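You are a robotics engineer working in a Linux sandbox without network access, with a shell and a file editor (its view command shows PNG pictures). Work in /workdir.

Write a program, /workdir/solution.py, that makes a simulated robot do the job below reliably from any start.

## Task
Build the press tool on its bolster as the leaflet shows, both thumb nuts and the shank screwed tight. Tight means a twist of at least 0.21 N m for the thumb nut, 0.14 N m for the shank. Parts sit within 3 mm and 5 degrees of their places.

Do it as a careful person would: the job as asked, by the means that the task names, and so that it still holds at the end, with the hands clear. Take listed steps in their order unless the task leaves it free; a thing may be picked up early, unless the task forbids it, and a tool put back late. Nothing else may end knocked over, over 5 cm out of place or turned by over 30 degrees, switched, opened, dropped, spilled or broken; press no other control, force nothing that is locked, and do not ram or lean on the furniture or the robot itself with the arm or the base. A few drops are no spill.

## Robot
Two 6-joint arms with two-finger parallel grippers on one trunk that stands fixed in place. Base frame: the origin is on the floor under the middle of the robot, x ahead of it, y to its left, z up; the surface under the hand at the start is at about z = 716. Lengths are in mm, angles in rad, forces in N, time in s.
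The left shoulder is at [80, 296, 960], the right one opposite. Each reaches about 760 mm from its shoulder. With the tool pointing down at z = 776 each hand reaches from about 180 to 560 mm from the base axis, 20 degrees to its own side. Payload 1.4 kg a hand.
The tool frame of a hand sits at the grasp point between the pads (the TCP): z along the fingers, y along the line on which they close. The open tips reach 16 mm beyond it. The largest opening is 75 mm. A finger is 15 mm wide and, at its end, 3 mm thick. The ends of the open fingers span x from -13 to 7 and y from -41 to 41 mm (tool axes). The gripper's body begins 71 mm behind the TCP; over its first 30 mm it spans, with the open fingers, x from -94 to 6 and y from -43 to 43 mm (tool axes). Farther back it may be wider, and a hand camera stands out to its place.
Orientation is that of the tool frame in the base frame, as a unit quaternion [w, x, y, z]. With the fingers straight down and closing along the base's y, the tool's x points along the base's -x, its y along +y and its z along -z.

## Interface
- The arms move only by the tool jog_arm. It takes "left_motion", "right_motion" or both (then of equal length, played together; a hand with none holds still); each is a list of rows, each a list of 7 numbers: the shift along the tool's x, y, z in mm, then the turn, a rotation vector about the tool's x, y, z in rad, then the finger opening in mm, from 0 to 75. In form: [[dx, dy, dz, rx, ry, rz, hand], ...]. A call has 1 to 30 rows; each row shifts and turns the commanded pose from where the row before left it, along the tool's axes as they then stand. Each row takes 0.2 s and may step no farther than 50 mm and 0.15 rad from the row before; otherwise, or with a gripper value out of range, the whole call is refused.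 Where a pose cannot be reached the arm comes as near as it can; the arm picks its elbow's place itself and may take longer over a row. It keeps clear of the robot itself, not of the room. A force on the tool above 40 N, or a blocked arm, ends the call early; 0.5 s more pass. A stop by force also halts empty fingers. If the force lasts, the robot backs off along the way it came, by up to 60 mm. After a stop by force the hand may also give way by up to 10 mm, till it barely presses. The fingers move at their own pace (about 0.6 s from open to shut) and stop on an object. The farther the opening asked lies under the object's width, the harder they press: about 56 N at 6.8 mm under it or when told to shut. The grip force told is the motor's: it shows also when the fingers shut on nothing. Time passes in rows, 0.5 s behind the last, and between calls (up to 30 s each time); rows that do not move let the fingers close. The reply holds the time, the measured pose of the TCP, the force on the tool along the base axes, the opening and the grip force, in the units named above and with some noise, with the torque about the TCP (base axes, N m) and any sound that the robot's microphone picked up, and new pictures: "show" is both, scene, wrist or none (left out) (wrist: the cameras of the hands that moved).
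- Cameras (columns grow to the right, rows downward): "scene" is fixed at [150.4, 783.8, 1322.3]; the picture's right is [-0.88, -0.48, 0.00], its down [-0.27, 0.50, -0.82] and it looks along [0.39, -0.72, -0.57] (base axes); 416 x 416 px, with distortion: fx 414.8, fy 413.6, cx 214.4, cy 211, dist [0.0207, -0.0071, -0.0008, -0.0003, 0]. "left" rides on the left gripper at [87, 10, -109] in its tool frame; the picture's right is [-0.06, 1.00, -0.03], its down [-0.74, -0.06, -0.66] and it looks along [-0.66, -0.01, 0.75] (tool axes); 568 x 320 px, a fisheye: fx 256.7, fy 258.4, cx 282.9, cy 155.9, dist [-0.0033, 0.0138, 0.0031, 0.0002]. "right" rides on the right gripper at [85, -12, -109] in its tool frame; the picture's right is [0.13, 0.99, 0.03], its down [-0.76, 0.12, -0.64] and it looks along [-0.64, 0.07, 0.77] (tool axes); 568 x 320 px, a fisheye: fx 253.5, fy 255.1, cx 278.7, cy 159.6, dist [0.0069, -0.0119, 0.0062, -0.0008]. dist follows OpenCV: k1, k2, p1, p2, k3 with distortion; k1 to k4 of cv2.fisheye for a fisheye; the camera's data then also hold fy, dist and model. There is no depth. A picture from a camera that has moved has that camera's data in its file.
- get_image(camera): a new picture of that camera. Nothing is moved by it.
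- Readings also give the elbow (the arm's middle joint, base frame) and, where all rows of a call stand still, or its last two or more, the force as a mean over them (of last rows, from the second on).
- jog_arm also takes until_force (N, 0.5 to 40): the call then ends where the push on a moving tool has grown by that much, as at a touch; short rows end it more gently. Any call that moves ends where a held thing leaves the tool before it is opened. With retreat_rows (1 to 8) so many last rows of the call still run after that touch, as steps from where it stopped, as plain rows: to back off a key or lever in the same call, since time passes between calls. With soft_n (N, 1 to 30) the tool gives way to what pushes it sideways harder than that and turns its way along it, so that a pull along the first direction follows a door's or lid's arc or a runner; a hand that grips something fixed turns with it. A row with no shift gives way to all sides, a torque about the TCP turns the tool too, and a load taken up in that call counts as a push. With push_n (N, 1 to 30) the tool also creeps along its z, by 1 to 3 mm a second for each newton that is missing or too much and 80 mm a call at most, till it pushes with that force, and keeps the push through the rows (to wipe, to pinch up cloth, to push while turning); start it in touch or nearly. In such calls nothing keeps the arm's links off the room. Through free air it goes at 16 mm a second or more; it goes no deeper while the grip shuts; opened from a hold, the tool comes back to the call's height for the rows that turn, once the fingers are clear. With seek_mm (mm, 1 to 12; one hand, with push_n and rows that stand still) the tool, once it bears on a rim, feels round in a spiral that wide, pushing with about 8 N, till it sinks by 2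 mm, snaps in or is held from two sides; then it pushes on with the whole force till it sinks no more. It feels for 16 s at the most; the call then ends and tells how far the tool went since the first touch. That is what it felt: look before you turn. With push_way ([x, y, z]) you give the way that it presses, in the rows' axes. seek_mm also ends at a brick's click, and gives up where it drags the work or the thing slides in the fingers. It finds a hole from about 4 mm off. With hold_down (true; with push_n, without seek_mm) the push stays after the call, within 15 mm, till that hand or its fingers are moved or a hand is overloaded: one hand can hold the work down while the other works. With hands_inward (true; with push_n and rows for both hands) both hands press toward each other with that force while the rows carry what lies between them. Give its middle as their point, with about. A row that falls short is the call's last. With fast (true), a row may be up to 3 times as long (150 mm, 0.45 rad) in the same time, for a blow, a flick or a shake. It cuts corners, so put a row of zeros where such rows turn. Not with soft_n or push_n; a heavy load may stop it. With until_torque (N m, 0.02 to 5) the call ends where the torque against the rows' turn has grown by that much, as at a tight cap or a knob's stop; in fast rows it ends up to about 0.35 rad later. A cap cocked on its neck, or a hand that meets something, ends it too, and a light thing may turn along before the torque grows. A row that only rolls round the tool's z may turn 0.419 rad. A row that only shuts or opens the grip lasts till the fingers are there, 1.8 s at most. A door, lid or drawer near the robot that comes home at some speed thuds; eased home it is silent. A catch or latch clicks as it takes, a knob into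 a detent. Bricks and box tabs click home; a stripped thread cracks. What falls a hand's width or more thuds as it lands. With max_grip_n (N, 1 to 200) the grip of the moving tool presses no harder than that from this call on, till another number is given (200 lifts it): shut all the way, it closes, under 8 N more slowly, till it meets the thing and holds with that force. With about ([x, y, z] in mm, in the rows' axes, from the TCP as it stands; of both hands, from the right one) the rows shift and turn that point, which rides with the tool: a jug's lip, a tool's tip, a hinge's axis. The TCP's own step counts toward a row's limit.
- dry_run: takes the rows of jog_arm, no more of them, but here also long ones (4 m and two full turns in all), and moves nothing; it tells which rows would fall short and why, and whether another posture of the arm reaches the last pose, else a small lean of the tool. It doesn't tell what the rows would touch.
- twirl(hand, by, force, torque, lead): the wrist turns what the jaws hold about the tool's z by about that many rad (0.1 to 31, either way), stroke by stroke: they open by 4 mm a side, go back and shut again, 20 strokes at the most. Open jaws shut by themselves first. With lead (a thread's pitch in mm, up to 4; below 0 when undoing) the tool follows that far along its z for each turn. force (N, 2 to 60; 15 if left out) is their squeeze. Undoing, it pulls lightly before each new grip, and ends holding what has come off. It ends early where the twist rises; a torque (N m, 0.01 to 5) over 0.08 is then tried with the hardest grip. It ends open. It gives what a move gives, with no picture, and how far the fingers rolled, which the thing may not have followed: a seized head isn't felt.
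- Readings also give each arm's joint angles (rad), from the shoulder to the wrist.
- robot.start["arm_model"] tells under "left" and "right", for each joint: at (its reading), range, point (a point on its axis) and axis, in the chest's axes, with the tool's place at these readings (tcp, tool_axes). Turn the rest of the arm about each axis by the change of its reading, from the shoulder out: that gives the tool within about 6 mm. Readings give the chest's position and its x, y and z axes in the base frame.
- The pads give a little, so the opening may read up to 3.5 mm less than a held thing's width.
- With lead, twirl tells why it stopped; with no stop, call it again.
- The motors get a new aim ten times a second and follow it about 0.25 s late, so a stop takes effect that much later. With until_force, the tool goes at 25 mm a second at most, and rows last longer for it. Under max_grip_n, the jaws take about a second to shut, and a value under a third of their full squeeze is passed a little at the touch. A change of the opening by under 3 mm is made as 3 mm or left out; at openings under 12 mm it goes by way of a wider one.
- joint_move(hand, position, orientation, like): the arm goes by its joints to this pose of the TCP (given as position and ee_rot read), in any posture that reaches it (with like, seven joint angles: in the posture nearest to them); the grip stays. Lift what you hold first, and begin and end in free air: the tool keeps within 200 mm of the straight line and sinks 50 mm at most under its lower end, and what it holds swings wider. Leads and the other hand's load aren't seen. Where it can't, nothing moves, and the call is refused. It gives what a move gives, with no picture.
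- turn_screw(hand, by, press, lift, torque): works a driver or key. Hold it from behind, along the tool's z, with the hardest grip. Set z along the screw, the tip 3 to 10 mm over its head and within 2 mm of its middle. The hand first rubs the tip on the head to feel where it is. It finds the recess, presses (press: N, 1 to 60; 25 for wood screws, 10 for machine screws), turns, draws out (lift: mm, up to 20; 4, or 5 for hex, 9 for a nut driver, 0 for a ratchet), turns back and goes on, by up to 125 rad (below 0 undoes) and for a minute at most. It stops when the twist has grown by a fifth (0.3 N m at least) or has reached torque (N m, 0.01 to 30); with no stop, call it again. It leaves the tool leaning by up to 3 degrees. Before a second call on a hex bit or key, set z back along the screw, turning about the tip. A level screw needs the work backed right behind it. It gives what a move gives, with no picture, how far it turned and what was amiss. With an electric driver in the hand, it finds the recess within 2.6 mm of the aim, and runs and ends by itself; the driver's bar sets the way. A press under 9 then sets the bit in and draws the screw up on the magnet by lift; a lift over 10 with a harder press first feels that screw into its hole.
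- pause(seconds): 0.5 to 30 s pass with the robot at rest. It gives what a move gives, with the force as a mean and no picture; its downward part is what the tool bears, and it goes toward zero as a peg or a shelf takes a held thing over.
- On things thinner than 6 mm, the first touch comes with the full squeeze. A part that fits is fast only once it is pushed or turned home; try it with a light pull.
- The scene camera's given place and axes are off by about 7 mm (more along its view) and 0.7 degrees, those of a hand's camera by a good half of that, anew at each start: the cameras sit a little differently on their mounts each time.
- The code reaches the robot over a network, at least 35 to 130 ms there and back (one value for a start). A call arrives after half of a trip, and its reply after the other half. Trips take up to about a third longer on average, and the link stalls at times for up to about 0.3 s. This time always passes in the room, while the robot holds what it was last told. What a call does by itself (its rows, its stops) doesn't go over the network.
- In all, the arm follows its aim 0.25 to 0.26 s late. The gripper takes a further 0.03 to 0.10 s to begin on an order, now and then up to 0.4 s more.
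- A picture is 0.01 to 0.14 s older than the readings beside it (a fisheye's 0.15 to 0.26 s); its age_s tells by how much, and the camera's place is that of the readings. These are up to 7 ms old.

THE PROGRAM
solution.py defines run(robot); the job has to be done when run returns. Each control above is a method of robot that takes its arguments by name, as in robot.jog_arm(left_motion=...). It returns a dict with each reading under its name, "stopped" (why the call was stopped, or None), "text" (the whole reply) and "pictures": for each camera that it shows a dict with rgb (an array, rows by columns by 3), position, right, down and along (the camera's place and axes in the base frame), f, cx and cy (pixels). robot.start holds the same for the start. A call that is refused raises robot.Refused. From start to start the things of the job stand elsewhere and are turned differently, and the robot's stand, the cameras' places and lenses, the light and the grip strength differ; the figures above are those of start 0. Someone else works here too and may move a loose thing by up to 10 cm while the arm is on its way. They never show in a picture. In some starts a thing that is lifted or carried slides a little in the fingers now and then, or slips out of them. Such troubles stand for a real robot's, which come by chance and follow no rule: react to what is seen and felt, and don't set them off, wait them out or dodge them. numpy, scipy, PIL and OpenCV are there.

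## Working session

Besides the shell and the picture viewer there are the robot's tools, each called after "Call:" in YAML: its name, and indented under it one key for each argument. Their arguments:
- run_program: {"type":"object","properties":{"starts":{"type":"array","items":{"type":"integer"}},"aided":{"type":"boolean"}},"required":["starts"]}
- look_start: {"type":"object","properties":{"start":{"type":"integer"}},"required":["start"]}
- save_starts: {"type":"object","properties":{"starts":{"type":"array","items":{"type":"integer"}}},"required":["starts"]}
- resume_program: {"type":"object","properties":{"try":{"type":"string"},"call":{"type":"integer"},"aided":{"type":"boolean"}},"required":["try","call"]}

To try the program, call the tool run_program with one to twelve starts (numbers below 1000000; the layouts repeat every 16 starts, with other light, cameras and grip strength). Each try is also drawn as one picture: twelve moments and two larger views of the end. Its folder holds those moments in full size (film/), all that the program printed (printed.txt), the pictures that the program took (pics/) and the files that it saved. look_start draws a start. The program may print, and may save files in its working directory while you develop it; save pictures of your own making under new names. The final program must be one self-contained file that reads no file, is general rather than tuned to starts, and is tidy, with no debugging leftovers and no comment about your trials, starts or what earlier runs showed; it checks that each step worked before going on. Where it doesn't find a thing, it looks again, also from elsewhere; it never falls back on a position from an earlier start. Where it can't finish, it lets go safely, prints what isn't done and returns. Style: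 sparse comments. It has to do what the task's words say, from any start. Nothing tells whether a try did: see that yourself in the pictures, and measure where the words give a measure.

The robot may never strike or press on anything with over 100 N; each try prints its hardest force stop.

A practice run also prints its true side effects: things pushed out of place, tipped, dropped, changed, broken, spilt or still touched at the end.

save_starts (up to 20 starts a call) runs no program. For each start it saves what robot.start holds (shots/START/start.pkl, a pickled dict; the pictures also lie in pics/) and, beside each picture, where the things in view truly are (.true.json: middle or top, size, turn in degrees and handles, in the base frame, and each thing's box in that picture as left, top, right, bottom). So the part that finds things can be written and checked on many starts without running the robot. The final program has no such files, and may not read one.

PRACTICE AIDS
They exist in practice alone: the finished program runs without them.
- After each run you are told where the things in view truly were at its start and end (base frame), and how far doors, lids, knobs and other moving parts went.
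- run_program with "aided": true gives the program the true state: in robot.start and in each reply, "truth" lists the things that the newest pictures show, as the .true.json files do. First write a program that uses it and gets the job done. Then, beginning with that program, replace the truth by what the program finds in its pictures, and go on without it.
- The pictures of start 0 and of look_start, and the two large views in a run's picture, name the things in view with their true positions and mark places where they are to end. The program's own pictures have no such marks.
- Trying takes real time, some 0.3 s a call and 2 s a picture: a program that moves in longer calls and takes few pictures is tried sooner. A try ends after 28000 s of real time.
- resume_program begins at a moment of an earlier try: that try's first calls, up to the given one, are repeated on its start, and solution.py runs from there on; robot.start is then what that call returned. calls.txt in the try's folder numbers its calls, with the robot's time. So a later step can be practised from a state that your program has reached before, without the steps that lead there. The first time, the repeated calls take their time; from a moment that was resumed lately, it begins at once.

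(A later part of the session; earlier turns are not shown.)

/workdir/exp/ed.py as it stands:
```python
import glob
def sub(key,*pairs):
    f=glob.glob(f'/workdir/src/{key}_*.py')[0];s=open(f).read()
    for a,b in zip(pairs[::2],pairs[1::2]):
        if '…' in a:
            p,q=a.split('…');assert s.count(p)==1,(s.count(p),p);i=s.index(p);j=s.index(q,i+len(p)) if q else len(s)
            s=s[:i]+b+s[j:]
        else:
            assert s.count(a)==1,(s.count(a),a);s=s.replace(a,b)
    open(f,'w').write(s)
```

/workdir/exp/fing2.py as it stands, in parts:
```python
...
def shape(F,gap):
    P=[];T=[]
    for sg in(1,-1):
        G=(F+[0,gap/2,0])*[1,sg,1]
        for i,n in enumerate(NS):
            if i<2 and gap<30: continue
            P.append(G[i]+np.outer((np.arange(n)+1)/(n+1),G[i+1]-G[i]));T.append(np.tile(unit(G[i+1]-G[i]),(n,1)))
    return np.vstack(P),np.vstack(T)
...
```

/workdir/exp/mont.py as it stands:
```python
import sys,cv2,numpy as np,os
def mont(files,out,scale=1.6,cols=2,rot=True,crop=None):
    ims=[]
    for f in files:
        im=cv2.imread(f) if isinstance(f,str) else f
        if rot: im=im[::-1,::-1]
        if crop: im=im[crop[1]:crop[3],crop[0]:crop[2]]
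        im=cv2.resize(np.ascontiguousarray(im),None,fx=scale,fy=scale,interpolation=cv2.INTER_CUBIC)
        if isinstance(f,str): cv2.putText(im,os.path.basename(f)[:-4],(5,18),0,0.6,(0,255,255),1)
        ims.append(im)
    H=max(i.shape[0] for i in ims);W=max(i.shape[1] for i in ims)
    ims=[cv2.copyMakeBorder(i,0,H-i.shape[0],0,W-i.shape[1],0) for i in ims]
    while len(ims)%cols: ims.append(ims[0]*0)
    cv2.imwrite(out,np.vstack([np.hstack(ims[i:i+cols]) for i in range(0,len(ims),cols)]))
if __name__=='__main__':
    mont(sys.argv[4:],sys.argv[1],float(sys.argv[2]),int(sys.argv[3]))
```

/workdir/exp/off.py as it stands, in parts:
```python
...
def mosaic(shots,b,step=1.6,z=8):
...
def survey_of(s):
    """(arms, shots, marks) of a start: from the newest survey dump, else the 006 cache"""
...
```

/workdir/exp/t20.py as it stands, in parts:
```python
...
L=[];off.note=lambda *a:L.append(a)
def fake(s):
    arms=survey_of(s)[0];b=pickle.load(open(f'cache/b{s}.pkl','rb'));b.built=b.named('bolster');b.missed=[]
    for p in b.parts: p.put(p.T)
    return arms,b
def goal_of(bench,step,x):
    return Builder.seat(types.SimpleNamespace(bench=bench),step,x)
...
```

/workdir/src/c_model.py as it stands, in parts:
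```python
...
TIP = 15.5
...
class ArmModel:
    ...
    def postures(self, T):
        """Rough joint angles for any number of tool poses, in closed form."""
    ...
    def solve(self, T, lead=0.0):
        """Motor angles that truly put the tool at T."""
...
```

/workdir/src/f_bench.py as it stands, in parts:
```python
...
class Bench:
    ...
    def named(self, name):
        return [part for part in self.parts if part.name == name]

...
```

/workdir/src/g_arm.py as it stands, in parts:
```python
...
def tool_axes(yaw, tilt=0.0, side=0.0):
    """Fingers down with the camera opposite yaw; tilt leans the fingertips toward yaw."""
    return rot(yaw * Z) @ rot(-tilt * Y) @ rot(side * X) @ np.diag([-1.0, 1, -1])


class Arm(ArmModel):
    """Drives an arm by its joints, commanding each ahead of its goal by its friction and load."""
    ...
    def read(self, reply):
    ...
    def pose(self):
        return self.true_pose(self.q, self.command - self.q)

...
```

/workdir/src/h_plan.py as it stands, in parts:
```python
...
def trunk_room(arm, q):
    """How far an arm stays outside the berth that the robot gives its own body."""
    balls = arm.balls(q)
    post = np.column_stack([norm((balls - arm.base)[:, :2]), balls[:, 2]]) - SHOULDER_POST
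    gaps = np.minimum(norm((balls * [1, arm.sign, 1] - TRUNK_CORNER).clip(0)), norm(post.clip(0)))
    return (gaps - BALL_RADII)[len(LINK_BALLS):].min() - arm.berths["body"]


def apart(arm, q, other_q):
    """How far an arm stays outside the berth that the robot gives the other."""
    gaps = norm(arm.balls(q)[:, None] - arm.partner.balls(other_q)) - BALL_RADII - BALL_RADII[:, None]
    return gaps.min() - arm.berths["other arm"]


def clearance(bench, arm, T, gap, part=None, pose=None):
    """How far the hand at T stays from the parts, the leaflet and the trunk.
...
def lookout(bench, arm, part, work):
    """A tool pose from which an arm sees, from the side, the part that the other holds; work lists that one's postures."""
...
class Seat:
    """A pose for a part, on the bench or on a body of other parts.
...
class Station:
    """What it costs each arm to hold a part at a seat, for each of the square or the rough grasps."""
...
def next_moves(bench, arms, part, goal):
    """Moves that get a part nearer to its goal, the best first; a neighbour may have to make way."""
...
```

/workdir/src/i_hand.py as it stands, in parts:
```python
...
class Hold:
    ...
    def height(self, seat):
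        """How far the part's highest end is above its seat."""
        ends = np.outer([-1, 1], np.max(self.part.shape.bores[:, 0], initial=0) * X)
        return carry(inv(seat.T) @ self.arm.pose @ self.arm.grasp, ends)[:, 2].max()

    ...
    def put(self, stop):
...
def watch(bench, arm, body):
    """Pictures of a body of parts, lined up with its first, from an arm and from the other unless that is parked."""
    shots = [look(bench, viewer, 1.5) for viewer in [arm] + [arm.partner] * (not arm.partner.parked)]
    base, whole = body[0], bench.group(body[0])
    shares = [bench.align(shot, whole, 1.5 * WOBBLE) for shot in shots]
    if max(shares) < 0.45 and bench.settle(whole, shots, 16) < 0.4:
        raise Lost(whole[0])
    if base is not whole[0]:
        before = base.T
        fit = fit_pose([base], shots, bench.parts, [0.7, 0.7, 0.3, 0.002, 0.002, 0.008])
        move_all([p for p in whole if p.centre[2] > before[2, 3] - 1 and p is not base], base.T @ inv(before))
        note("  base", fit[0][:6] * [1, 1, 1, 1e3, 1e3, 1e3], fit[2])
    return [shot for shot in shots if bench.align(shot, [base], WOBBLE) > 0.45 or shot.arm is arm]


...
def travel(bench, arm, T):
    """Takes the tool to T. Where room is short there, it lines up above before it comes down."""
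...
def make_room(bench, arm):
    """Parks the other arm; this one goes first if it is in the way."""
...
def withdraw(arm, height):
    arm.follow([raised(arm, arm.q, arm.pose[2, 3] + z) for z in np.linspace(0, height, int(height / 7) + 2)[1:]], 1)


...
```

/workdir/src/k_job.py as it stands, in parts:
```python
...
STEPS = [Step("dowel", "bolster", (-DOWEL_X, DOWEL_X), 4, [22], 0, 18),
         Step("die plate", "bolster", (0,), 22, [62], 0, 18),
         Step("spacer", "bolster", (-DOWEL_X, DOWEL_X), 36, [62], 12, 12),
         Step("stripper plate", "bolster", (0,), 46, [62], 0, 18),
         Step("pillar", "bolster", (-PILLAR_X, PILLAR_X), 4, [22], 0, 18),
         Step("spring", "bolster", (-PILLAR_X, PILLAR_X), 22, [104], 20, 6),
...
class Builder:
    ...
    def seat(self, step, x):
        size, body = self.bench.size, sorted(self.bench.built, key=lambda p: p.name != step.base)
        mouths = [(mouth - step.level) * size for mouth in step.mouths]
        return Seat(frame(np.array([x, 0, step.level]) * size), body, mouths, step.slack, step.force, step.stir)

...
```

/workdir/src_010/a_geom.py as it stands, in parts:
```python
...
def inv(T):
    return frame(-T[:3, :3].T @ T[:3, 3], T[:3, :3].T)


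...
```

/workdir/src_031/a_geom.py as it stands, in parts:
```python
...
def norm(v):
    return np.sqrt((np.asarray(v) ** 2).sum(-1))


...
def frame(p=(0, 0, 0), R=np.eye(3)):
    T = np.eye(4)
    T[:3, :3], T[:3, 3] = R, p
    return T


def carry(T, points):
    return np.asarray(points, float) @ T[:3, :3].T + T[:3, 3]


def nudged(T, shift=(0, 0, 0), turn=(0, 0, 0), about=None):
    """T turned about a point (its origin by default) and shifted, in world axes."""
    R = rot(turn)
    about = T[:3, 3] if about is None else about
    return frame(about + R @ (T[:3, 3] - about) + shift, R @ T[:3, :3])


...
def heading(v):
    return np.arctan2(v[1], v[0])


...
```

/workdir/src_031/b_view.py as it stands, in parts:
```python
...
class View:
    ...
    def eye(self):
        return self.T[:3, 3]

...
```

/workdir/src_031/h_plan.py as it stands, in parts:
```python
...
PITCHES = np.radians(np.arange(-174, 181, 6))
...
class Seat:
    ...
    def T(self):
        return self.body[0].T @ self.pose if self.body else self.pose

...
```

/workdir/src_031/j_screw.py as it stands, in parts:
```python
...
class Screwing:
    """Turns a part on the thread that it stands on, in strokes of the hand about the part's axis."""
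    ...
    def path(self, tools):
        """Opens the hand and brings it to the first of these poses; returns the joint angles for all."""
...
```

```bash
cd /workdir/exp && cat > _e.py <<'EOF'
from ed import sub
sub('k', '(0,), 24, [48], 0, 18)', '(0,), 24, [48, 30], 0, 18)')
sub('i', 'if self.height(seat) < goal + (1.2 if force < seat.force else 2.4):', 'if self.height(seat) < goal + max(1.2 if force < seat.force else 2.4, seat.slack / 3):')
EOF
python _e.py; cat t20.py; cat t38.py; cat par.sh; cat off.py | head -60
```

```text
from off import *
import off,types
np.set_printoptions(precision=1)
L=[];off.note=lambda *a:L.append(a)
def fake(s):
    arms=survey_of(s)[0];b=pickle.load(open(f'cache/b{s}.pkl','rb'));b.built=b.named('bolster');b.missed=[]
    for p in b.parts: p.put(p.T)
    return arms,b
def goal_of(bench,step,x):
    return Builder.seat(types.SimpleNamespace(bench=bench),step,x)
if __name__=='__main__':
  for s in map(int,sys.argv[1:]):
    arms,bench=fake(s);size=bench.size;out=[];t=time.time()
    for step in STEPS:
        for x in step.places:
            goal=goal_of(bench,step,x)
            c=[p for p in bench.named(step.name) if p not in bench.built]
            if not c: continue
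            part=min(c,key=lambda p:norm(p.T[:3,3]-goal.T[:3,3]));txt=[];cost=0
            for _ in range(5):
                stops=next(filter(None,next_moves(bench,arms,part,goal)),None)
                if not stops: txt.append('FAIL'+str(part.centre.round()));cost=99;break
                a,b=stops;u=L[-1][2];cost+=u[0][3]+u[1][3]+2
                txt.append((a.part.name[:3]+'!')*(a.part is not part)+'LR'[u[0][1]]+str(u[0][2])+'^'*int(b.lift>0))
                a.part.put(b.seat.T)
                if b.seat is goal: break
            else: txt.append('LOOP')
            if cost>6.5: out.append(step.name[:3]+':'+'>'.join(txt)+f'({cost-2:.1f})')
            part.put(goal.T);bench.built.append(part)
            if step.thread:
                try:
                    S=Screwing(bench,arms,part,goal,step.thread);out.append(f'[{L[-1][1]}{L[-1][2][0]}{np.degrees(L[-1][3]):.0f}]')
                except Failure: out.append('[NOSCREW]')
                part.put(goal.T@frame(-step.thread.length*Z))
    print(s%16,round(time.time()-t),*out)
# lookout cost by berth
from t20 import *
for s in map(int,sys.argv[1:]):
    arms,bench=fake(s);out=[]
    for a in arms:
        a.__class__=Arm;a.sign=1 if a.side=='left' else -1
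        a.parking=frame([200, 500 * a.sign, 230], tool_axes(0.9 * a.sign));a.held=None;a.grasp=np.eye(4)
    arms[0].partner,arms[1].partner=arms[::-1]
    for step in STEPS:
        for x in step.places:
            goal=goal_of(bench,step,x)
            part=min([p for p in bench.named(step.name) if p not in bench.built],key=lambda p:norm(p.T[:3,3]-goal.T[:3,3]))
            for _ in range(3):
                stops=next(filter(None,next_moves(bench,arms,part,goal)),None)
                if not stops: break
                a,b=stops;a.part.put(b.seat.T)
                if b.seat is goal:
                    w=b.arm;top=max(goal.mouths)+14;part.put(nudged(goal.T,top*Z))
                    w.q=w.command=w.postures(part.T@b.tool);w.gap=part.shape.width
                    o=w.partner;o.q=o.command=o.postures(o.parking);r=[]
                    for berth in (35,55):
                        w.berth=berth;p=lookout(bench,o,part,[w.q,w.postures(goal.T@b.tool)])
                        r.append((L[-1][2],L[-1][1]) if p is not None else (9,0))
                    if r[1][0]>r[0][0]+0.25 or r[1][0]>2 or r[1][1]<55: out.append(f'{step.name[:3]}:{r[0][0]:.1f}/{r[1][0]:.1f}'+'*'*(r[1][1]<55))
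                    break
            part.put(goal.T);bench.built.append(part)
    print(s%16,*out)
#!/bin/bash
# par.sh script args... : splits args over two processes
export OMP_NUM_THREADS=1; s=$1; shift; n=$(( ($# + 1) / 2 ))
python $s "${@:1:$n}" > /tmp/a.txt 2>&1 & python $s "${@:$((n+1))}" > /tmp/b.txt 2>&1; wait; cat /tmp/a.txt /tmp/b.txt | sed 's/np.float64//g' | tr -d "'" | cut -c1-${W:-260}
# offline helpers: load sources, build calibrated surveys
import pickle,glob,sys,time,json,os
sys.path.insert(0,'/workdir/exp')
from mont import mont
for f in sorted(glob.glob('/workdir/src/[a-z]_*.py')): exec(compile(open(f).read(),f,'exec'))
np.set_printoptions(precision=2,suppress=True,linewidth=200)
def readq(arm,o):
    q=np.array(o[arm.side+'_joint angles'])[JOINTS];T,J,_=arm.chain(q)
    w=np.array([10,10,10,1e3,1e3,1e3]);m=offset(T,frame(o[arm.side+'_position']-BENCH_HEIGHT*Z,quat_matrix(o[arm.side+'_ee_rot'])))*w;J=J*w[:,None]
    return q+np.linalg.solve(J.T@J+1e6*np.eye(6),J.T@m)
def load_survey(s,fresh=False):
    fn=f'/workdir/exp/cache/s{s}.pkl'
    if os.path.exists(fn) and not fresh: return pickle.load(open(fn,'rb'))
    log=pickle.load(open(f'/workdir/runs/006_start{s}/log.pkl','rb'));st=log[0][2];shots=[];arms=[]
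    for h in('left','right'):
        arm=ArmModel(h,st);V=[];arms.append(arm)
        for n,k,o in log:
            if 'left_position' in o: last=o
            if n=='get_image' and k['camera']==h: V.append((o['pictures'][h],last))
        assert arm.fit_mount([(V[i][0],V[i][1][h+'_finger_gap']) for i in(2,3,7,8,9)])
        for p,o in V:
            if o[h+'_finger_gap']<5:
                q=readq(arm,o);shots.append(Shot(p,arm,q,o['qc'][h]-q,0))
    marks=calibrate(shots)
    os.makedirs('/workdir/exp/cache',exist_ok=True)
    r=(arms,shots,marks,st['truth']);pickle.dump(r,open(fn,'wb'));return r
def u8(a,g=1.): return (255*(np.clip(a,0,255)/255)**g).astype(np.uint8)[...,::-1].copy()
def note(*a): pass
def mosaic(shots,b,step=1.6,z=8):
    xs=np.arange(110,860,step);ys=np.arange(-680,680,step);g=corners(xs,ys,[z]).reshape(len(xs),len(ys),3);t=0;n=1e-9
    for v in shots:
        px=v.pixels(g);r=v.eye-g;w=v.sample(px,v.open_pixels).clip(0,1).round()*(r[...,2]/norm(r))**8*(200/norm(r))**2
        t=t+w[...,None]*v.sample(px);n=n+w[...,None]
    im=u8(t/n,0.8)
    P=lambda p:((p[:,[1,0]]-[ys[0],xs[0]])/step).round().astype(np.int32)
    for p in b.parts:
        cv2.polylines(im,[cv2.convexHull(P(p.skin+4*unit(p.skin-p.centre)))],True,(255,0,255),1)
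    cv2.polylines(im,[cv2.convexHull(P(b.leaflet.points))],True,(0,255,255),1)
    for c in cv2.findContours((b.margin>0).astype(np.uint8),cv2.RETR_LIST,cv2.CHAIN_APPROX_NONE)[0]:
        cv2.polylines(im,[P(CELLS[c[:,0,1],c[:,0,0]])],True,(255,255,0),1)
    return im
def overlay(v,parts,k=3,centre=None,r=60,cols=None,size=None):
    im=cv2.resize(u8(v.rgb,0.8),None,fx=k,fy=k,interpolation=cv2.INTER_CUBIC)
    for i,p in enumerate(parts):
        for u in (v.pixels(p.outline(v,parts)[0])+.5)*k-.5:
            if np.isfinite(u).all(): cv2.circle(im,(int(round(u[0])),int(round(u[1]))),0 if k<4 else 1,(0,255,255) if cols is None else cols[i],-1)
    if centre is not None:
        c=(v.pixels(centre)+.5)*k;im=cv2.getRectSubPix(im,(int(2*r*k),int(2*r*k)),(round(c[0])+.5,round(c[1])+.5))
    return im
def crops(shots,p,n=4,mm=45,size=260,parts=()):
    p=np.array(p,float);out=[]
    for v in nearest_views(shots,p,n):
        r=mm*256/norm(v.eye-p);out.append(cv2.resize(overlay(v,list(parts),size/2/r,p,r),(size,size)))
    return out
def renew(parts,size):
    shapes={n:Shape(k,size) for n,k in KINDS.items()}
    for p in parts:
        p.shape=shapes[p.name];p.put(p.T)
def fit_dims(name,size,cases,reaches=(3,2,1.5,1.5,1.5),pose_sd=(2,2,1,.006,.006,.03),fixed=()):
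    """cases: list of (views, part, others): each has its own 6-dof pose; dims shared; + edge bias px"""
```

```bash
cd /workdir && sed -n 1,75p src/e_parts.py; cat src/c_model.py | sed -n 1,60p
```

```text
# ---------------------------------------------------------------- the parts

def row(*items):
    """(x, diameter, bottom, top) items, mirrored along a plate's middle line."""
    return [(side * x, 0, *rest) for x, *rest in items for side in ((1, -1) if x else (1,))]


# Sizes hold for a set of size 1. The first block or round is the piece that has the colour.
Kind = namedtuple("Kind", "count colour blocks rounds bores bevel", defaults=[0.0])
DOWEL_X, PILLAR_X, PUNCH_X = 38, 68, 19
RACK_SLOTS = [("dowel", -78), ("dowel", -26), ("pillar", 26), ("pillar", 78)]
RACK_ROW, RACK_FLOOR = 28, 4
KINDS = {
    "bolster": Kind(1, "grey", [(184, 90, 0, 22)], [], row((PILLAR_X, 16.4, 4, 22), (DOWEL_X, 10.4, 4, 22))),
    "punch plate": Kind(1, "blue", [(176, 48, 0, 14)], row((DOWEL_X, 7.8, 14, 48)),
                        row((PILLAR_X, 23.6, 0, 14), (PUNCH_X, 8.2, 0, 14), (0, 12.2, 0, 14)), 0.8),
    "die plate": Kind(1, "grey", [(104, 48, 0, 14)], [],
                      row((DOWEL_X, 10.6, 0, 14), (PUNCH_X, 8.5, 0, 14), (0, 12.5, 0, 14))),
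    "stripper plate": Kind(1, "red", [(104, 48, 0, 10)], [],
                           row((DOWEL_X, 10.6, 0, 10), (PUNCH_X, 9.5, 0, 10), (0, 13.5, 0, 10))),
    "head plate": Kind(1, "black", [(100, 48, 0, 12)], [], row((DOWEL_X, 8.9, 0, 12), (0, 10.1, 0, 12))),
    "spring": Kind(2, "green", [], row((0, 27, 0, 44)), row((0, 18.8, 0, 43)), 1.5),
    "bush": Kind(2, "gold", [], row((0, 22.6, 5.5, 19.5), (0, 17.5, 19.5, 24), (0, 30.2, 0, 5.5)), row((0, 16.2, 0, 24)), 0.7),
    "spacer": Kind(2, "gold", [], row((0, 22, 0, 10)), row((0, 10.6, 0, 10)), 0.8),
    "thumb nut": Kind(2, "grey", [], row((0, 27.5, 4.8, 15.6), (0, 18.5, 0, 4.8)), row((0, 8.9, 0, 15.6)), 0.8),
    "thin punch": Kind(2, "black", [], row((0, 13.8, 38, 48), (0, 7.8, 0, 38)), []),
    "thick punch": Kind(1, "black", [], row((0, 17.8, 38, 48), (0, 11.8, 0, 38)), []),
    "shank": Kind(1, "grey", [], row((0, 24.8, 10, 54.2), (0, 24.7, 26, 32), (0, 9.3, 0, 10)), [], (1.4, 0, 0.7)),
    "dowel": Kind(2, "grey", [], row((0, 9.8, 0, 58)), [], 1.0),
    "pillar": Kind(2, "grey", [], row((0, 15.8, 0, 100)), [], 1.0),
    "rack": Kind(1, "wood", [(204, 100, 0, 24)], [],
                 [(x, side * RACK_ROW, bore, RACK_FLOOR, 24)
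                  for side, bores in ((1, (12, 10, 14, 10)), (-1, (12, 12, 18, 18)))
                  for (_, x), bore in zip(RACK_SLOTS, bores)]),
}


class Shape:
    """A part's form, standing on z = 0, made of blocks (length, width, bottom, top) and
    of rounds and bores (x, y, diameter, bottom, top)."""

    def __init__(self, kind, size):
        self.blocks = np.reshape(kind.blocks, (-1, 4)) * size
        self.rounds = np.reshape(kind.rounds, (-1, 5)) * size
        self.bores = np.reshape(kind.bores, (-1, 5)) * size
        self.solids, lines, skin = [], [], []
        for length, width, *levels in self.blocks:
            ends = corners((-length / 2, length / 2), (-width / 2, width / 2), levels)
            self.solids.append(Solid(ends))
            lines += [segment(a, b, 4) for a, b in itertools.combinations(ends, 2) if (a != b).sum() == 1]
            skin.append(corners(*(np.linspace(-a / 2, a / 2, int(a / 5)) for a in (length, width)), levels[1:]))
        for x, y, diameter, *levels in self.rounds:
            rim = spokes(16) * diameter / 2 + [x, y, 0]
            self.solids.append(Solid(np.vstack([rim + z * Z for z in levels])))
            skin += [rim + z * Z for z in np.linspace(*levels, int(np.ptp(levels) / 7 + 2))]
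        circles = [(x, y, diameter, z) for x, y, diameter, *levels in self.bores for z in levels]
        inset = 0.5 if len(self.bores) == 1 else 1.0
        for (x, y, diameter, bottom, top), bevel in zip(self.rounds, np.resize(kind.bevel, len(self.rounds))):
            circles += [(x, y, diameter - bevel, bottom + bevel / 2),
                        (x, y, diameter - 2 * inset * bevel, top - (1 - inset) * bevel)]
        for x, y, diameter, z in circles:
            out = spokes(int(8 + diameter))
            lines.append((out * diameter / 2 + [x, y, z], cross(Z, out)))
        self.points, self.tangents = (np.vstack(column) for column in zip(*lines))
        self.skin = np.vstack(skin + [self.points] * len(self.blocks))
        self.height = self.points[:, 2].max()
        self.round = not len(self.blocks)
        self.width = self.rounds[0, 2] if self.round else self.blocks[0, 1]
        self.volume = (sum(length * width * (top - bottom) for length, width, bottom, top in self.blocks)
                       + sum(sign * np.pi / 4 * diameter ** 2 * (top - bottom)
                             for sign, items in ((1, self.rounds), (-1, self.bores)) for *_, diameter, bottom, top in items))

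    def outline(self, eye):
        """Points on the edges that show from eye, and their directions."""
        lines = [(self.points, self.tangents)]
# ---------------------------------------------------------------- the arm's model

JOINTS = [0, 1, 3, 4, 5, 6]
MIDWAY = np.array([0, 0.5, 1.5, 1.1, 1.57, 0])
FRICTION = np.array([7, 28, 17, 13, 14, 14]) * 1e-3  # how far a joint trails its command
STIFFNESS = np.array([80, 80, 80, 10, 10, 10]) * 1e3  # N mm / rad
BENCH_HEIGHT = 720.0
TIP = 15.5
WRIST = np.array([-44, 0, -166.3])
SHOULDER_OFFSET, UPPER_ARM, FOREARM, WRIST_LINK, STRAIGHT_ELBOW = 20.0, 264.0, 252.2, 74.0, 0.24

# Rows: joint offset, give under weight, give under drive, gear error, slack, base pose, flange pose, stretch.
ERROR_MEAN = 1e-3 * np.array([[0, 10, 0, 0, 0, 0], [0, 0, 1, 6.9, 3.2, 0], [-0.4, -1.9, -0.8, -1.1, -1.1, -1.1],
                              [0, 12, 7, 4, 3.5, -2], [2.2, 0, 0, 2.3, 2, 2.1], [0, 0, -3e3, 0, -17, 0],
                              [0, 0, 0, 1.4, -2.9, 0], [-7, 0, 0, 0, 0, 0]])
ERROR_SPREAD = 1e-3 * np.array([[25, 20, 20, 50, 35, 50], [0.1, 1.5, 2.5, 3, 2.5, 0.1], [0.3] * 6, [3, 8, 8, 6, 5, 2],
                                [0.6] * 6, [10e3, 8e3, 12e3, 10, 10, 1], [3e3, 3e3, 5e3, 8, 8, 8], [16, 2, 2, 3, 4, 2]])

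# A finger's outline as its camera sees it, with y counted from the pad.
FINGER_OUTLINE = np.array([[-40.8, 0, -34.3], [-8.3, 0, 14.5], [4.8, 0, 15.1], [7.3, 1.85, 12.0],
                           [7.3, 6.6, -14.8], [6.9, 19.2, -44.0], [8.5, 22.8, -57.3]])
FINGER = [[(x, y, TIP) for x in (-8.5, 6) for y in (0, 2.5)] + [(x, y, -15) for x in (-28, 7) for y in (0, 7)],
          [(x, y, -15) for x in (-28, 7) for y in (0, 7)]
          + [(7, 20, -44), (-48, 14, -44), *corners((-62, 8), (0, 23), (-58, -71))],
          corners((-94, -60), (0, 12), (-58, -71))]

# Balls that cover the arm: (link, share of its length, offset, radius), (x, y, z, radius), and one for the camera.
LINK_BALLS = np.array([[1, 0.5, 0, 45], [1, 0.75, 0, 45], [2, 0, 0, 51], [2, 0.17, 45, 45], [2, 0.34, 43, 46],
                       [2, 0.5, 37, 40], [2, 0.67, 24, 40], [2, 0.84, 17, 47], [3, 0, -4, 54], [3, 1, 27, 40]])
HAND_BALLS = np.array([[-49, 0, -158, 24], [-39, 0, -112, 38], [-74, 18, -75, 24], [-74, -18, -75, 24], [-10, 22, -69, 18],
                       [-10, -22, -69, 18], [-34, 0, -34, 17], [-6, 0, -28, 17], [1, 0, 12, 5], [47, 0, -126, 4]])
BALL_RADII = np.array([*LINK_BALLS[:, 3], *HAND_BALLS[:, 3], 12])
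FINGERS = {side: [Solid(np.array(points) * [1, side, 1]) for points in FINGER] for side in (1, -1)}


def camera_pose(picture):
    return frame(picture["position"], rot(rotvec(np.array([picture[k] for k in ("right", "down", "along")]).T)))


class ArmModel:
    """Where the tool is read to be, and where it truly is, for given motor angles."""

    def __init__(self, side, start):
        given = start["arm_model"][side]
        chest = np.array(start["chest position"]) - BENCH_HEIGHT * Z
        self.side = side
        self.zero = np.array(given["at"])[JOINTS]
        self.limits = np.array(given["range"])[JOINTS].T
        self.pivots = np.array(given["point"])[JOINTS] + chest
        self.axes = unit(np.array(given["axis"])[JOINTS])
        self.home = frame(given["tcp"] + chest, rot(rotvec(np.array(given["tool_axes"]).T)))
        self.mount = inv(self.home) @ frame(-BENCH_HEIGHT * Z) @ camera_pose(start["pictures"][side])
        self.base = self.pivots[0] * [1, 1, 0]
        self.error = ERROR_MEAN.copy()
        self.error_cov = np.diag(ERROR_SPREAD.ravel() ** 2)
        self.bias = np.zeros(6)
        self.white = np.ones(3)
        eye = self.mount[:3, 3]
        self.housing = [Solid(corners((-94, 10), (-43, 43), (-66, -101))),
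                        Solid(corners((-90, -10), (-34, 34), (-101, -200)))]
```

```bash
cd /workdir/exp && python - <<'EOF'
s=open('t20.py').read()
s=s.replace("    for p in b.parts: p.put(p.T)\n","""    for p in b.parts: p.put(p.T)
    for a in arms:
        a.__class__=Arm;a.sign=1 if a.side=='left' else -1;a.berths={"other arm":45,"body":28}
        a.parking=frame([200, 500 * a.sign, 230], tool_axes(0.9 * a.sign));a.held=None;a.grasp=np.eye(4)
        a.q=a.postures(a.parking);a.command=a.q.copy();a.gap=a.opening=0;a.bias[:]=0
    arms[0].partner,arms[1].partner=arms[::-1]
""")
open('t20.py','w').write(s)
EOF
cat > t52.py <<'EOF'
# kinematic walk through the job: routes, lookouts
from t20 import *
S={}
def follow(self,path,rest=0,**k):
    for a,b in zip([self.q,*path],path):
        for q in np.linspace(a,b,2+int(abs(b-a).max()/0.1))[1:]:
            S['body']=min(S['body'],trunk_room(self,q));S['arm']=min(S['arm'],apart(self,q,self.partner.q))
        S['len']+=abs(b-a).max()
    self.q=path[-1].copy();self.command=self.q.copy()
Arm.follow=follow;Arm.sync=lambda s:None;Arm.reach=lambda s,*a,**k:0
off.look=lambda *a,**k:None
def go(bench,arm,T,tag):
    try: travel(bench,arm,T)
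    except Trouble: S['out'].append('NOWAY-'+tag);arm.q=arm.solve(T);arm.command=arm.q.copy()
for s in map(int,sys.argv[1:]):
    arms,bench=fake(s);t=time.time();S.update(body=99,arm=99,len=0,out=[]);out=S['out'];L.clear()
    for step in STEPS:
        for x in step.places:
            goal=goal_of(bench,step,x);n=step.name[:3]+step.name[-1]
            part=min([p for p in bench.named(step.name) if p not in bench.built],key=lambda p:norm(p.T[:3,3]-goal.T[:3,3]))
            for legs in range(5):
                stops=next(filter(None,next_moves(bench,arms,part,goal)),None)
                if not stops: out.append('FAIL-'+n);break
                a,b=stops;w=a.arm;p=a.part;p.put(a.seat.T)
                try: make_room(bench,w)
                except Trouble: out.append('NOROOM-'+n);w.partner.q=w.partner.postures(w.partner.parking)
                w.opening=a.opening;T=p.T@a.tool
                go(bench,w,nudged(T,(14+max(0,p.solids[0].points[:,2].max()-carry(T,TIP*Z)[2]))*Z),'pick'+n)
                w.follow([w.solve(T)]);w.opening=0;w.gap=p.shape.width;w.held=p;w.grasp=inv(a.tool)
                withdraw(w,30);top=max(b.seat.mouths,default=0)+14
                w.grasp=inv(b.tool)
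                go(bench,w,nudged(b.seat.T,top*Z)@b.tool,'put'+n);p.put(nudged(b.seat.T,top*Z))
                if b.seat.mouths:
                    post=lookout(bench,w.partner,p,[w.q,w.postures(b.seat.T@b.tool)])
                    if post is None: out.append('NOLOOK-'+n)
                    else:
                        if L[-1][2]>2.4: out.append(f'look{n}{L[-1][2]:.1f}')
                        w.partner.opening=0;go(bench,w.partner,post,'look'+n);w.partner.gap=0
                w.follow([w.solve(nudged(b.seat.T,b.lift*Z)@b.tool)]);p.put(b.seat.T);w.gap=w.opening=min(b.opening,w.gap+12)
                cov=p.skin[:,2].max()-carry(w.pose,TIP*Z)[2];w.held=None;w.grasp=np.eye(4);withdraw(w,14+max(0,cov))
                if S['body']<-2 or S['arm']<-5: out.append(f"{n}:b{S['body']:.0f}a{S['arm']:.0f}");S.update(body=99,arm=99)
                if b.seat is goal: break
            if legs: out.append(f'{n}x{legs+1}')
            part.put(goal.T);bench.built.append(part)
            if step.thread:
                try:
                    C=Screwing(bench,arms,part,goal,step.thread);make_room(bench,C.arm);C.arm.opening=C.opening;go(bench,C.arm,C.pose(C.tools[0],40),'screw'+n)
                except (Failure,Trouble): out.append('[NOSCREW]')
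                part.put(goal.T@frame(-step.thread.length*Z))
    print(s%16,round(time.time()-t),'s len',round(S['len']),'lined',sum(l[0]=='  lined up' for l in L),*out,flush=True)
EOF
W=400 timeout 570 ./par.sh t52.py 96 111 102 10 
```

```text
0 33 s len 157 lined 18 lookdiee2.7 lookspar3.1 lookspar3.1 lookstre2.6 strex2 lookbush3.1 lookbush2.8 lookthih3.7
15 41 s len 139 lined 9 lookdiee2.8 lookspar2.5 lookspar2.7 lookbush2.6 FAIL-thih lookheae2.5 lookthut3.3 lookthut2.5 shakx2
6 28 s len 158 lined 18 lookspar2.8 strex2 lookpilr2.9 lookbush2.6 lookthih3.0 lookthut3.2 shakx2
10 32 s len 154 lined 14 lookdiee2.8 lookspar3.7 lookspar3.1 lookstre2.7 lookbush2.7 lookpune2.8 lookheae2.8 shakx2
```

```bash
cd /workdir/exp && W=400 timeout 570 ./par.sh t52.py 97 98 3 100 5 7 104 9 11 108 109 110; cat > t53.py <<'EOF'
from t20 import *
arms,bench=fake(int(sys.argv[1]))
for p in bench.parts: print(p.name,p.centre.round(),round(p.T[2,2],1),round(np.degrees(heading(p.T[:3,2 if p.lying else 0]))))
sh=survey_of(int(sys.argv[1]))[1]
cv2.imwrite('../pics/m.png',mosaic(sh,bench,1.3))
EOF
OMP_NUM_THREADS=1 python t53.py 111
```

```text
1 39 s len 137 lined 10 lookdiee2.6 lookspar2.9 lookspar2.8 lookstre2.7 lookbush2.7 lookpune2.9 lookheae2.8 lookthut2.5
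2 23 s len 130 lined 20 lookspar2.4 FAIL-spar strex2 lookpilr5.3 pilrx2 FAIL-sprg punex5 thihx2 lookthih2.9 heaex5
3 45 s len 141 lined 11 lookdiee2.9 lookspar3.6 lookspar3.2 lookstre2.8 lookpilr5.0 lookbush2.6 lookbush2.8
4 40 s len 154 lined 14 lookdiee3.3 lookspar2.5 lookspar3.5 lookstre3.3 lookpilr3.0 pilrx2 lookpune3.5 thihx2 heaex2 shakx2
5 45 s len 150 lined 11 lookdiee3.4 lookspar2.7 lookspar2.8 lookstre3.3 lookpilr2.8 lookbush2.5 lookpune2.7 lookheae2.7 lookthut2.6 lookthut2.6
7 46 s len 149 lined 10 lookspar3.5 lookspar3.6 lookpilr6.1 lookbush2.9 lookpune2.5 lookthut2.4 shakx2
8 29 s len 167 lined 11 lookdowl2.6 lookdowl2.8 lookdiee2.8 lookspar3.7 lookspar3.7 lookstre2.7 lookpilr2.4 lookpilr6.4 looksprg2.6 looksprg3.2 lookbush3.6 lookpune2.8 punex2 lookthih3.9 heaex2 lookthut3.0 lookshak2.9 shakx2
9 35 s len 148 lined 14 lookdowl2.4 lookspar3.4 lookspar2.4 lookbush2.7 lookthut2.5 shakx2
11 41 s len 147 lined 13 lookspar3.5 lookspar3.6 lookpilr3.9 lookbush2.8 lookthut2.7
12 39 s len 153 lined 20 dieex2 lookspar2.4 strex2 lookbush2.7 punex2 thihx2 heaex2
13 45 s len 161 lined 17 lookdiee2.7 dieex2 lookspar2.7 lookspar3.1 lookstre2.9 lookpilr2.5 lookbush3.0 lookpune2.6 lookthih2.6 lookheae2.8 shakx2
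14 46 s len 148 lined 13 lookdiee3.3 lookspar3.6 lookpilr2.8 lookpilr3.3 lookbush2.5 lookpune2.5 thihx2 lookheae2.6 lookthut2.4
rack [407. 339.  11.] 1.0 87
dowel [430. 264.  31.] 1.0 87
dowel [432. 313.  31.] 1.0 87
pillar [435. 363.  51.] 1.0 87
pillar [437. 412.  51.] 1.0 87
head plate [ 370. -258.    6.] 1.0 148
punch plate [ 499. -177.   23.] 1.0 54
stripper plate [ 358. -136.    5.] 1.0 172
die plate [258.  77.   7.] 1.0 128
bolster [432. 112.  10.] 1.0 111
thumb nut [267. 318.   7.] 1.0 0
spacer [271. -21.   5.] 1.0 0
spring [337. 594.  21.] 1.0 0
spring [255. 388.  21.] 1.0 0
spacer [544. 321.   5.] 1.0 0
thumb nut [436. 500.   7.] 1.0 0
bush [204. 582.  11.] 1.0 0
shank [472. 318.  12.] 0.0 68
bush [198. 394.  11.] 1.0 0
thin punch [247. 199.  23.] 1.0 0
thick punch [183. 283.  23.] 1.0 0
thin punch [467. 576.  23.] 1.0 0
```

View /workdir/pics/m.png

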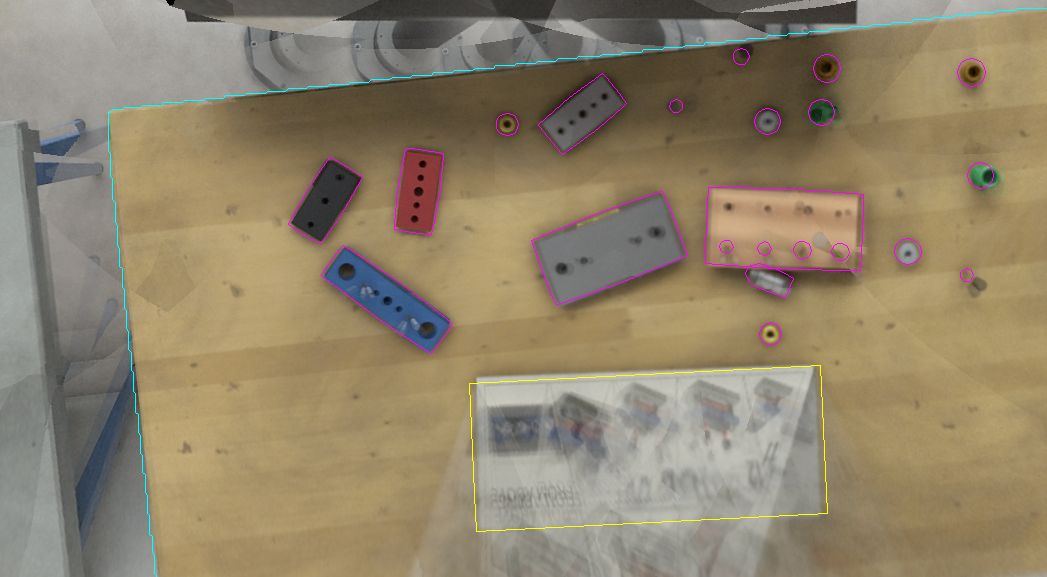

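```bash
cd /workdir/exp && cat > t54.py <<'EOF'
from t20 import *
arms,bench=fake(111)
p=bench.named('thick punch')[0]
bench.parts=[q for q in bench.parts if q.name in('thick punch','rack','bolster','thumb nut','shank','head plate')]
st=Station(bench,arms,p,Seat(p.T))
R=[]
for k,arm in enumerate(arms):
    for g in range(len(PITCHES)):
        for t in range(24):
            c=st.by_turn[k,g,t]
            if np.isfinite(c):
                T=st.poses[g,t];q=arm.postures(T)
                balls=arm.balls(q)
                R.append((round(trunk_room(arm,q)),arm.side,round(np.degrees(PITCHES[g])),t*15,round(c,1),round(clearance(bench,arm,T,30,p,p.T))))
R.sort(reverse=True)
for r in R[:40]: print(*r)
print(len(R))
EOF
OMP_NUM_THREADS=1 python t54.py; cd ..; grep -n "PLAN\|TROUBLE\|way\|GRIP" runs/032_start207/log.txt | sed -n 1,200p | grep -n -A3 "bush\|punch" | cut -c1-200 | head -60; cat exp/e36.py | head -50
```

```text
0 left -48 60 1.4 0
0 left -54 60 1.7 0
0 left -60 60 2.0 -3
-1 left -24 45 0.5 -1
-1 left -30 45 0.7 -1
-1 left -36 45 0.9 -1
-1 left -42 60 1.1 -1
-1 left -42 45 1.1 -1
-2 left -12 330 0.2 -2
-2 left -24 30 0.5 -2
-2 left -24 15 0.5 -2
-2 left -30 30 0.7 -2
-2 left -36 30 0.9 -2
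-2 left -42 300 1.1 -2
-2 left -48 300 1.4 -2
-2 left -48 45 1.4 -2
-2 left -54 300 1.7 -2
-2 left -54 45 1.7 -2
-2 left -60 300 2.0 -3
-2 left -60 45 2.0 -3
-3 left -18 345 0.3 -3
-3 left -18 330 0.3 -3
-3 left -18 45 0.3 -3
-3 left -24 345 0.5 -3
-3 left -24 330 0.5 -3
-3 left -24 315 0.5 -3
-3 left -24 0 0.5 -3
-3 left -30 345 0.7 -3
-3 left -30 330 0.7 -3
-3 left -30 315 0.7 -3
-3 left -30 15 0.7 -3
-3 left -30 0 0.7 -3
-3 left -36 315 0.9 -3
-3 left -36 60 0.9 -3
-3 left -36 15 0.9 -3
-3 left -42 315 1.1 -3
-3 left -42 30 1.1 -3
-3 left -42 15 1.1 -3
-3 left -48 315 1.4 -3
-3 left -48 30 1.4 -3
309
def experiment(robot):
    B=Builder(robot);L,R=B.arms;rng=np.random.default_rng(int(np.asarray(robot.start['pictures']['left']['rgb']).sum()));out=[]
    for a in (R,L):
        a.opening=0;a.follow([a.solve(a.parking)],2);a.sync()
    def rows(a,qs,gap):
        P=[a.chain(q)[0] for q in [a.command,*qs]]
        return [[*map(float,D[:3,3]),*map(float,rotvec(D)),gap] for D in (inv(u)@v for u,v in zip(P,P[1:]))]
    def post(a,T):
        q=a.postures(T)
        return q if a.leeway(q)>0.03 else None
    t0=time.time();raw=robot._r
    while time.time()-t0<170:
        a=B.arms[rng.integers(2)];p=a.partner;u=rng.uniform
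        if rng.random()<0.5:
            y=a.sign*u(-120,620);yaw=heading(np.array([250,y,0])-a.base)+u(-1.9,1.9)*rng.choice([.4,1])
            A=frame([400,y,u(10,230)],tool_axes(yaw,u(-.6,.8),u(-.3,.3)))
            qs=[post(a,nudged(A,-d*X)) for d in np.linspace(0,250,24)]
            qs=[q for q in qs if q is not None]
            if len(qs)<8: continue
            qs=list(np.linspace(a.command,qs[0],7)[1:-1])+qs;ps=[p.command]*len(qs)
        else:
            c=np.array([u(370,540),p.sign*u(-40,200),u(40,160)])
            w=post(p,frame(c,tool_axes(heading(c-p.base)+u(-1.7,1.7),u(-.2,.5))))
            d=c+[u(-200,0),a.sign*u(-30,120),u(0,330)]
            g=post(a,frame(d,tool_axes(heading(d-a.base)+u(-1.7,1.7),u(0,.8))))
            if w is None or g is None or apart(a,g,w)>10: continue
            S=np.linspace(a.command,g,120);ap=np.array([apart(a,q,w) for q in S])
            i,j=np.argmax(ap<120),np.argmax(ap<10.1)
            qs=[a.command]*4+list(np.linspace(a.command,S[i],5)[1:-1])+list(np.linspace(S[i],S[min(j+8,119)],23))
            ps=list(np.linspace(p.command,w,5)[1:])+[w]*26
        try: o=raw.dry_run(**{a.side+'_motion':rows(a,qs,0.),p.side+'_motion':rows(p,ps,0.)})
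        except robot.Refused as e: note('ref',e);continue
        out.append((a.side,np.array(qs),np.array(ps),{k:v for k,v in o.items() if k!='pictures'}))
    dump('dry',(B,out));print(len(out))
```

```bash
cd /workdir/exp && ls -t t4*.py t5*.py | head -8; cat t51.py | head -60; ls ../runs/033*; grep -n "meet" ../runs/032_start207/log.txt | cut -c1-260 | head -5; grep -n "PLAN\|GRIP" ../runs/032_start207/log.txt | cut -c1-120 | tail -12
```

```text
t54.py
t53.py
t52.py
t50.py
t51.py
t47.py
t49.py
t48.py
from t49 import *
from scipy.optimize import least_squares
np.set_printoptions(precision=1)
V=np.array([carry(a.chain(q)[0],np.vstack([s.points for s in a.hand(0)+a.camera]))*[1,a.sign,1] for a,q,p in Bd])
def res(b):
    x,y,z=V[...,0],abs(V[...,1]),V[...,2]
    return np.minimum(np.max([x-b[0],y-b[1],b[2]-z,z-b[3]],0),np.maximum(np.hypot(x-60,y-300)-b[4],z-b[5])).min(1)
f=least_squares(res,[168,437,34,140,73,318],loss='soft_l1',f_scale=3);e=res(f.x);print(f.x,np.percentile(e,[0,1,5,50,95,99,100]))
for i in np.argsort(-e)[:5]:
    a,q,p=Bd[i];T=a.chain(q)[0];print(e[i].round(),T[:3,3],(T@a.mount)[:3,3])
../runs/033_start192:
0004_dry.pkl
calls.txt
film
film.png
log.txt
pics
printed.txt
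replies.pkl
solution.py

../runs/033_start198:
0004_dry.pkl
calls.txt
film
film.png
log.txt
pics
printed.txt
replies.pkl
solution.py

../runs/033_start207:
0004_dry.pkl
calls.txt
film
film.png
log.txt
pics
printed.txt
replies.pkl
solution.py
86:[93 156] !! jog_arm None ['right hand out of reach, approached as far as the arm can: row 2 (row 2: the arm would meet the other arm; short by 10.0 mm and 0.0 rad)']
89:[96 159] !! jog_arm None ['right hand out of reach, approached as far as the arm can: row 1 (row 1: the arm would meet the other arm; short by 7.0 mm and 0.035 rad)']
92:[99 161] !! jog_arm None ['right hand out of reach, approached as far as the arm can: row 1 (row 1: the arm would meet the other arm; short by 3.0 mm and 0.017 rad)']
167:[145 235] !! jog_arm None ['right hand out of reach, approached as far as the arm can: row 2 (row 2: the arm would meet the other arm; short by 16.0 mm and 0.0 rad)']
170:[148 237] !! jog_arm None ['right hand out of reach, approached as far as the arm can: row 1 (row 1: the arm would meet the other arm; short by 6.0 mm and 0.017 rad)']
1282:[714 1045] PLAN spring [257.5 389.1  20.5]
1298:[721 1055] PLAN spring [257.  388.7  20.5]
1314:[728 1065] PLAN spring [257.  388.7  20.5]
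1330:[735 1074] PLAN spring [257.3 389.1  20.5]
1346:[742 1084] PLAN spring [257.4 388.9  20.5]
1363:[750 1094] PLAN spring [257.4 389.1  20.5]
1379:[757 1103] PLAN spring [256.9 388.8  20.5]
1396:[765 1113] PLAN spring [256.7 388.7  20.5]
1412:[772 1122] PLAN spring [256.2 388.4  20.5]
1428:[779 1131] PLAN spring [256.6 388.6  20.5]
1445:[787 1141] PLAN spring [256.4 388.4  20.5]
1461:[794 1151] PLAN spring [256.5 388.5  20.5]
```

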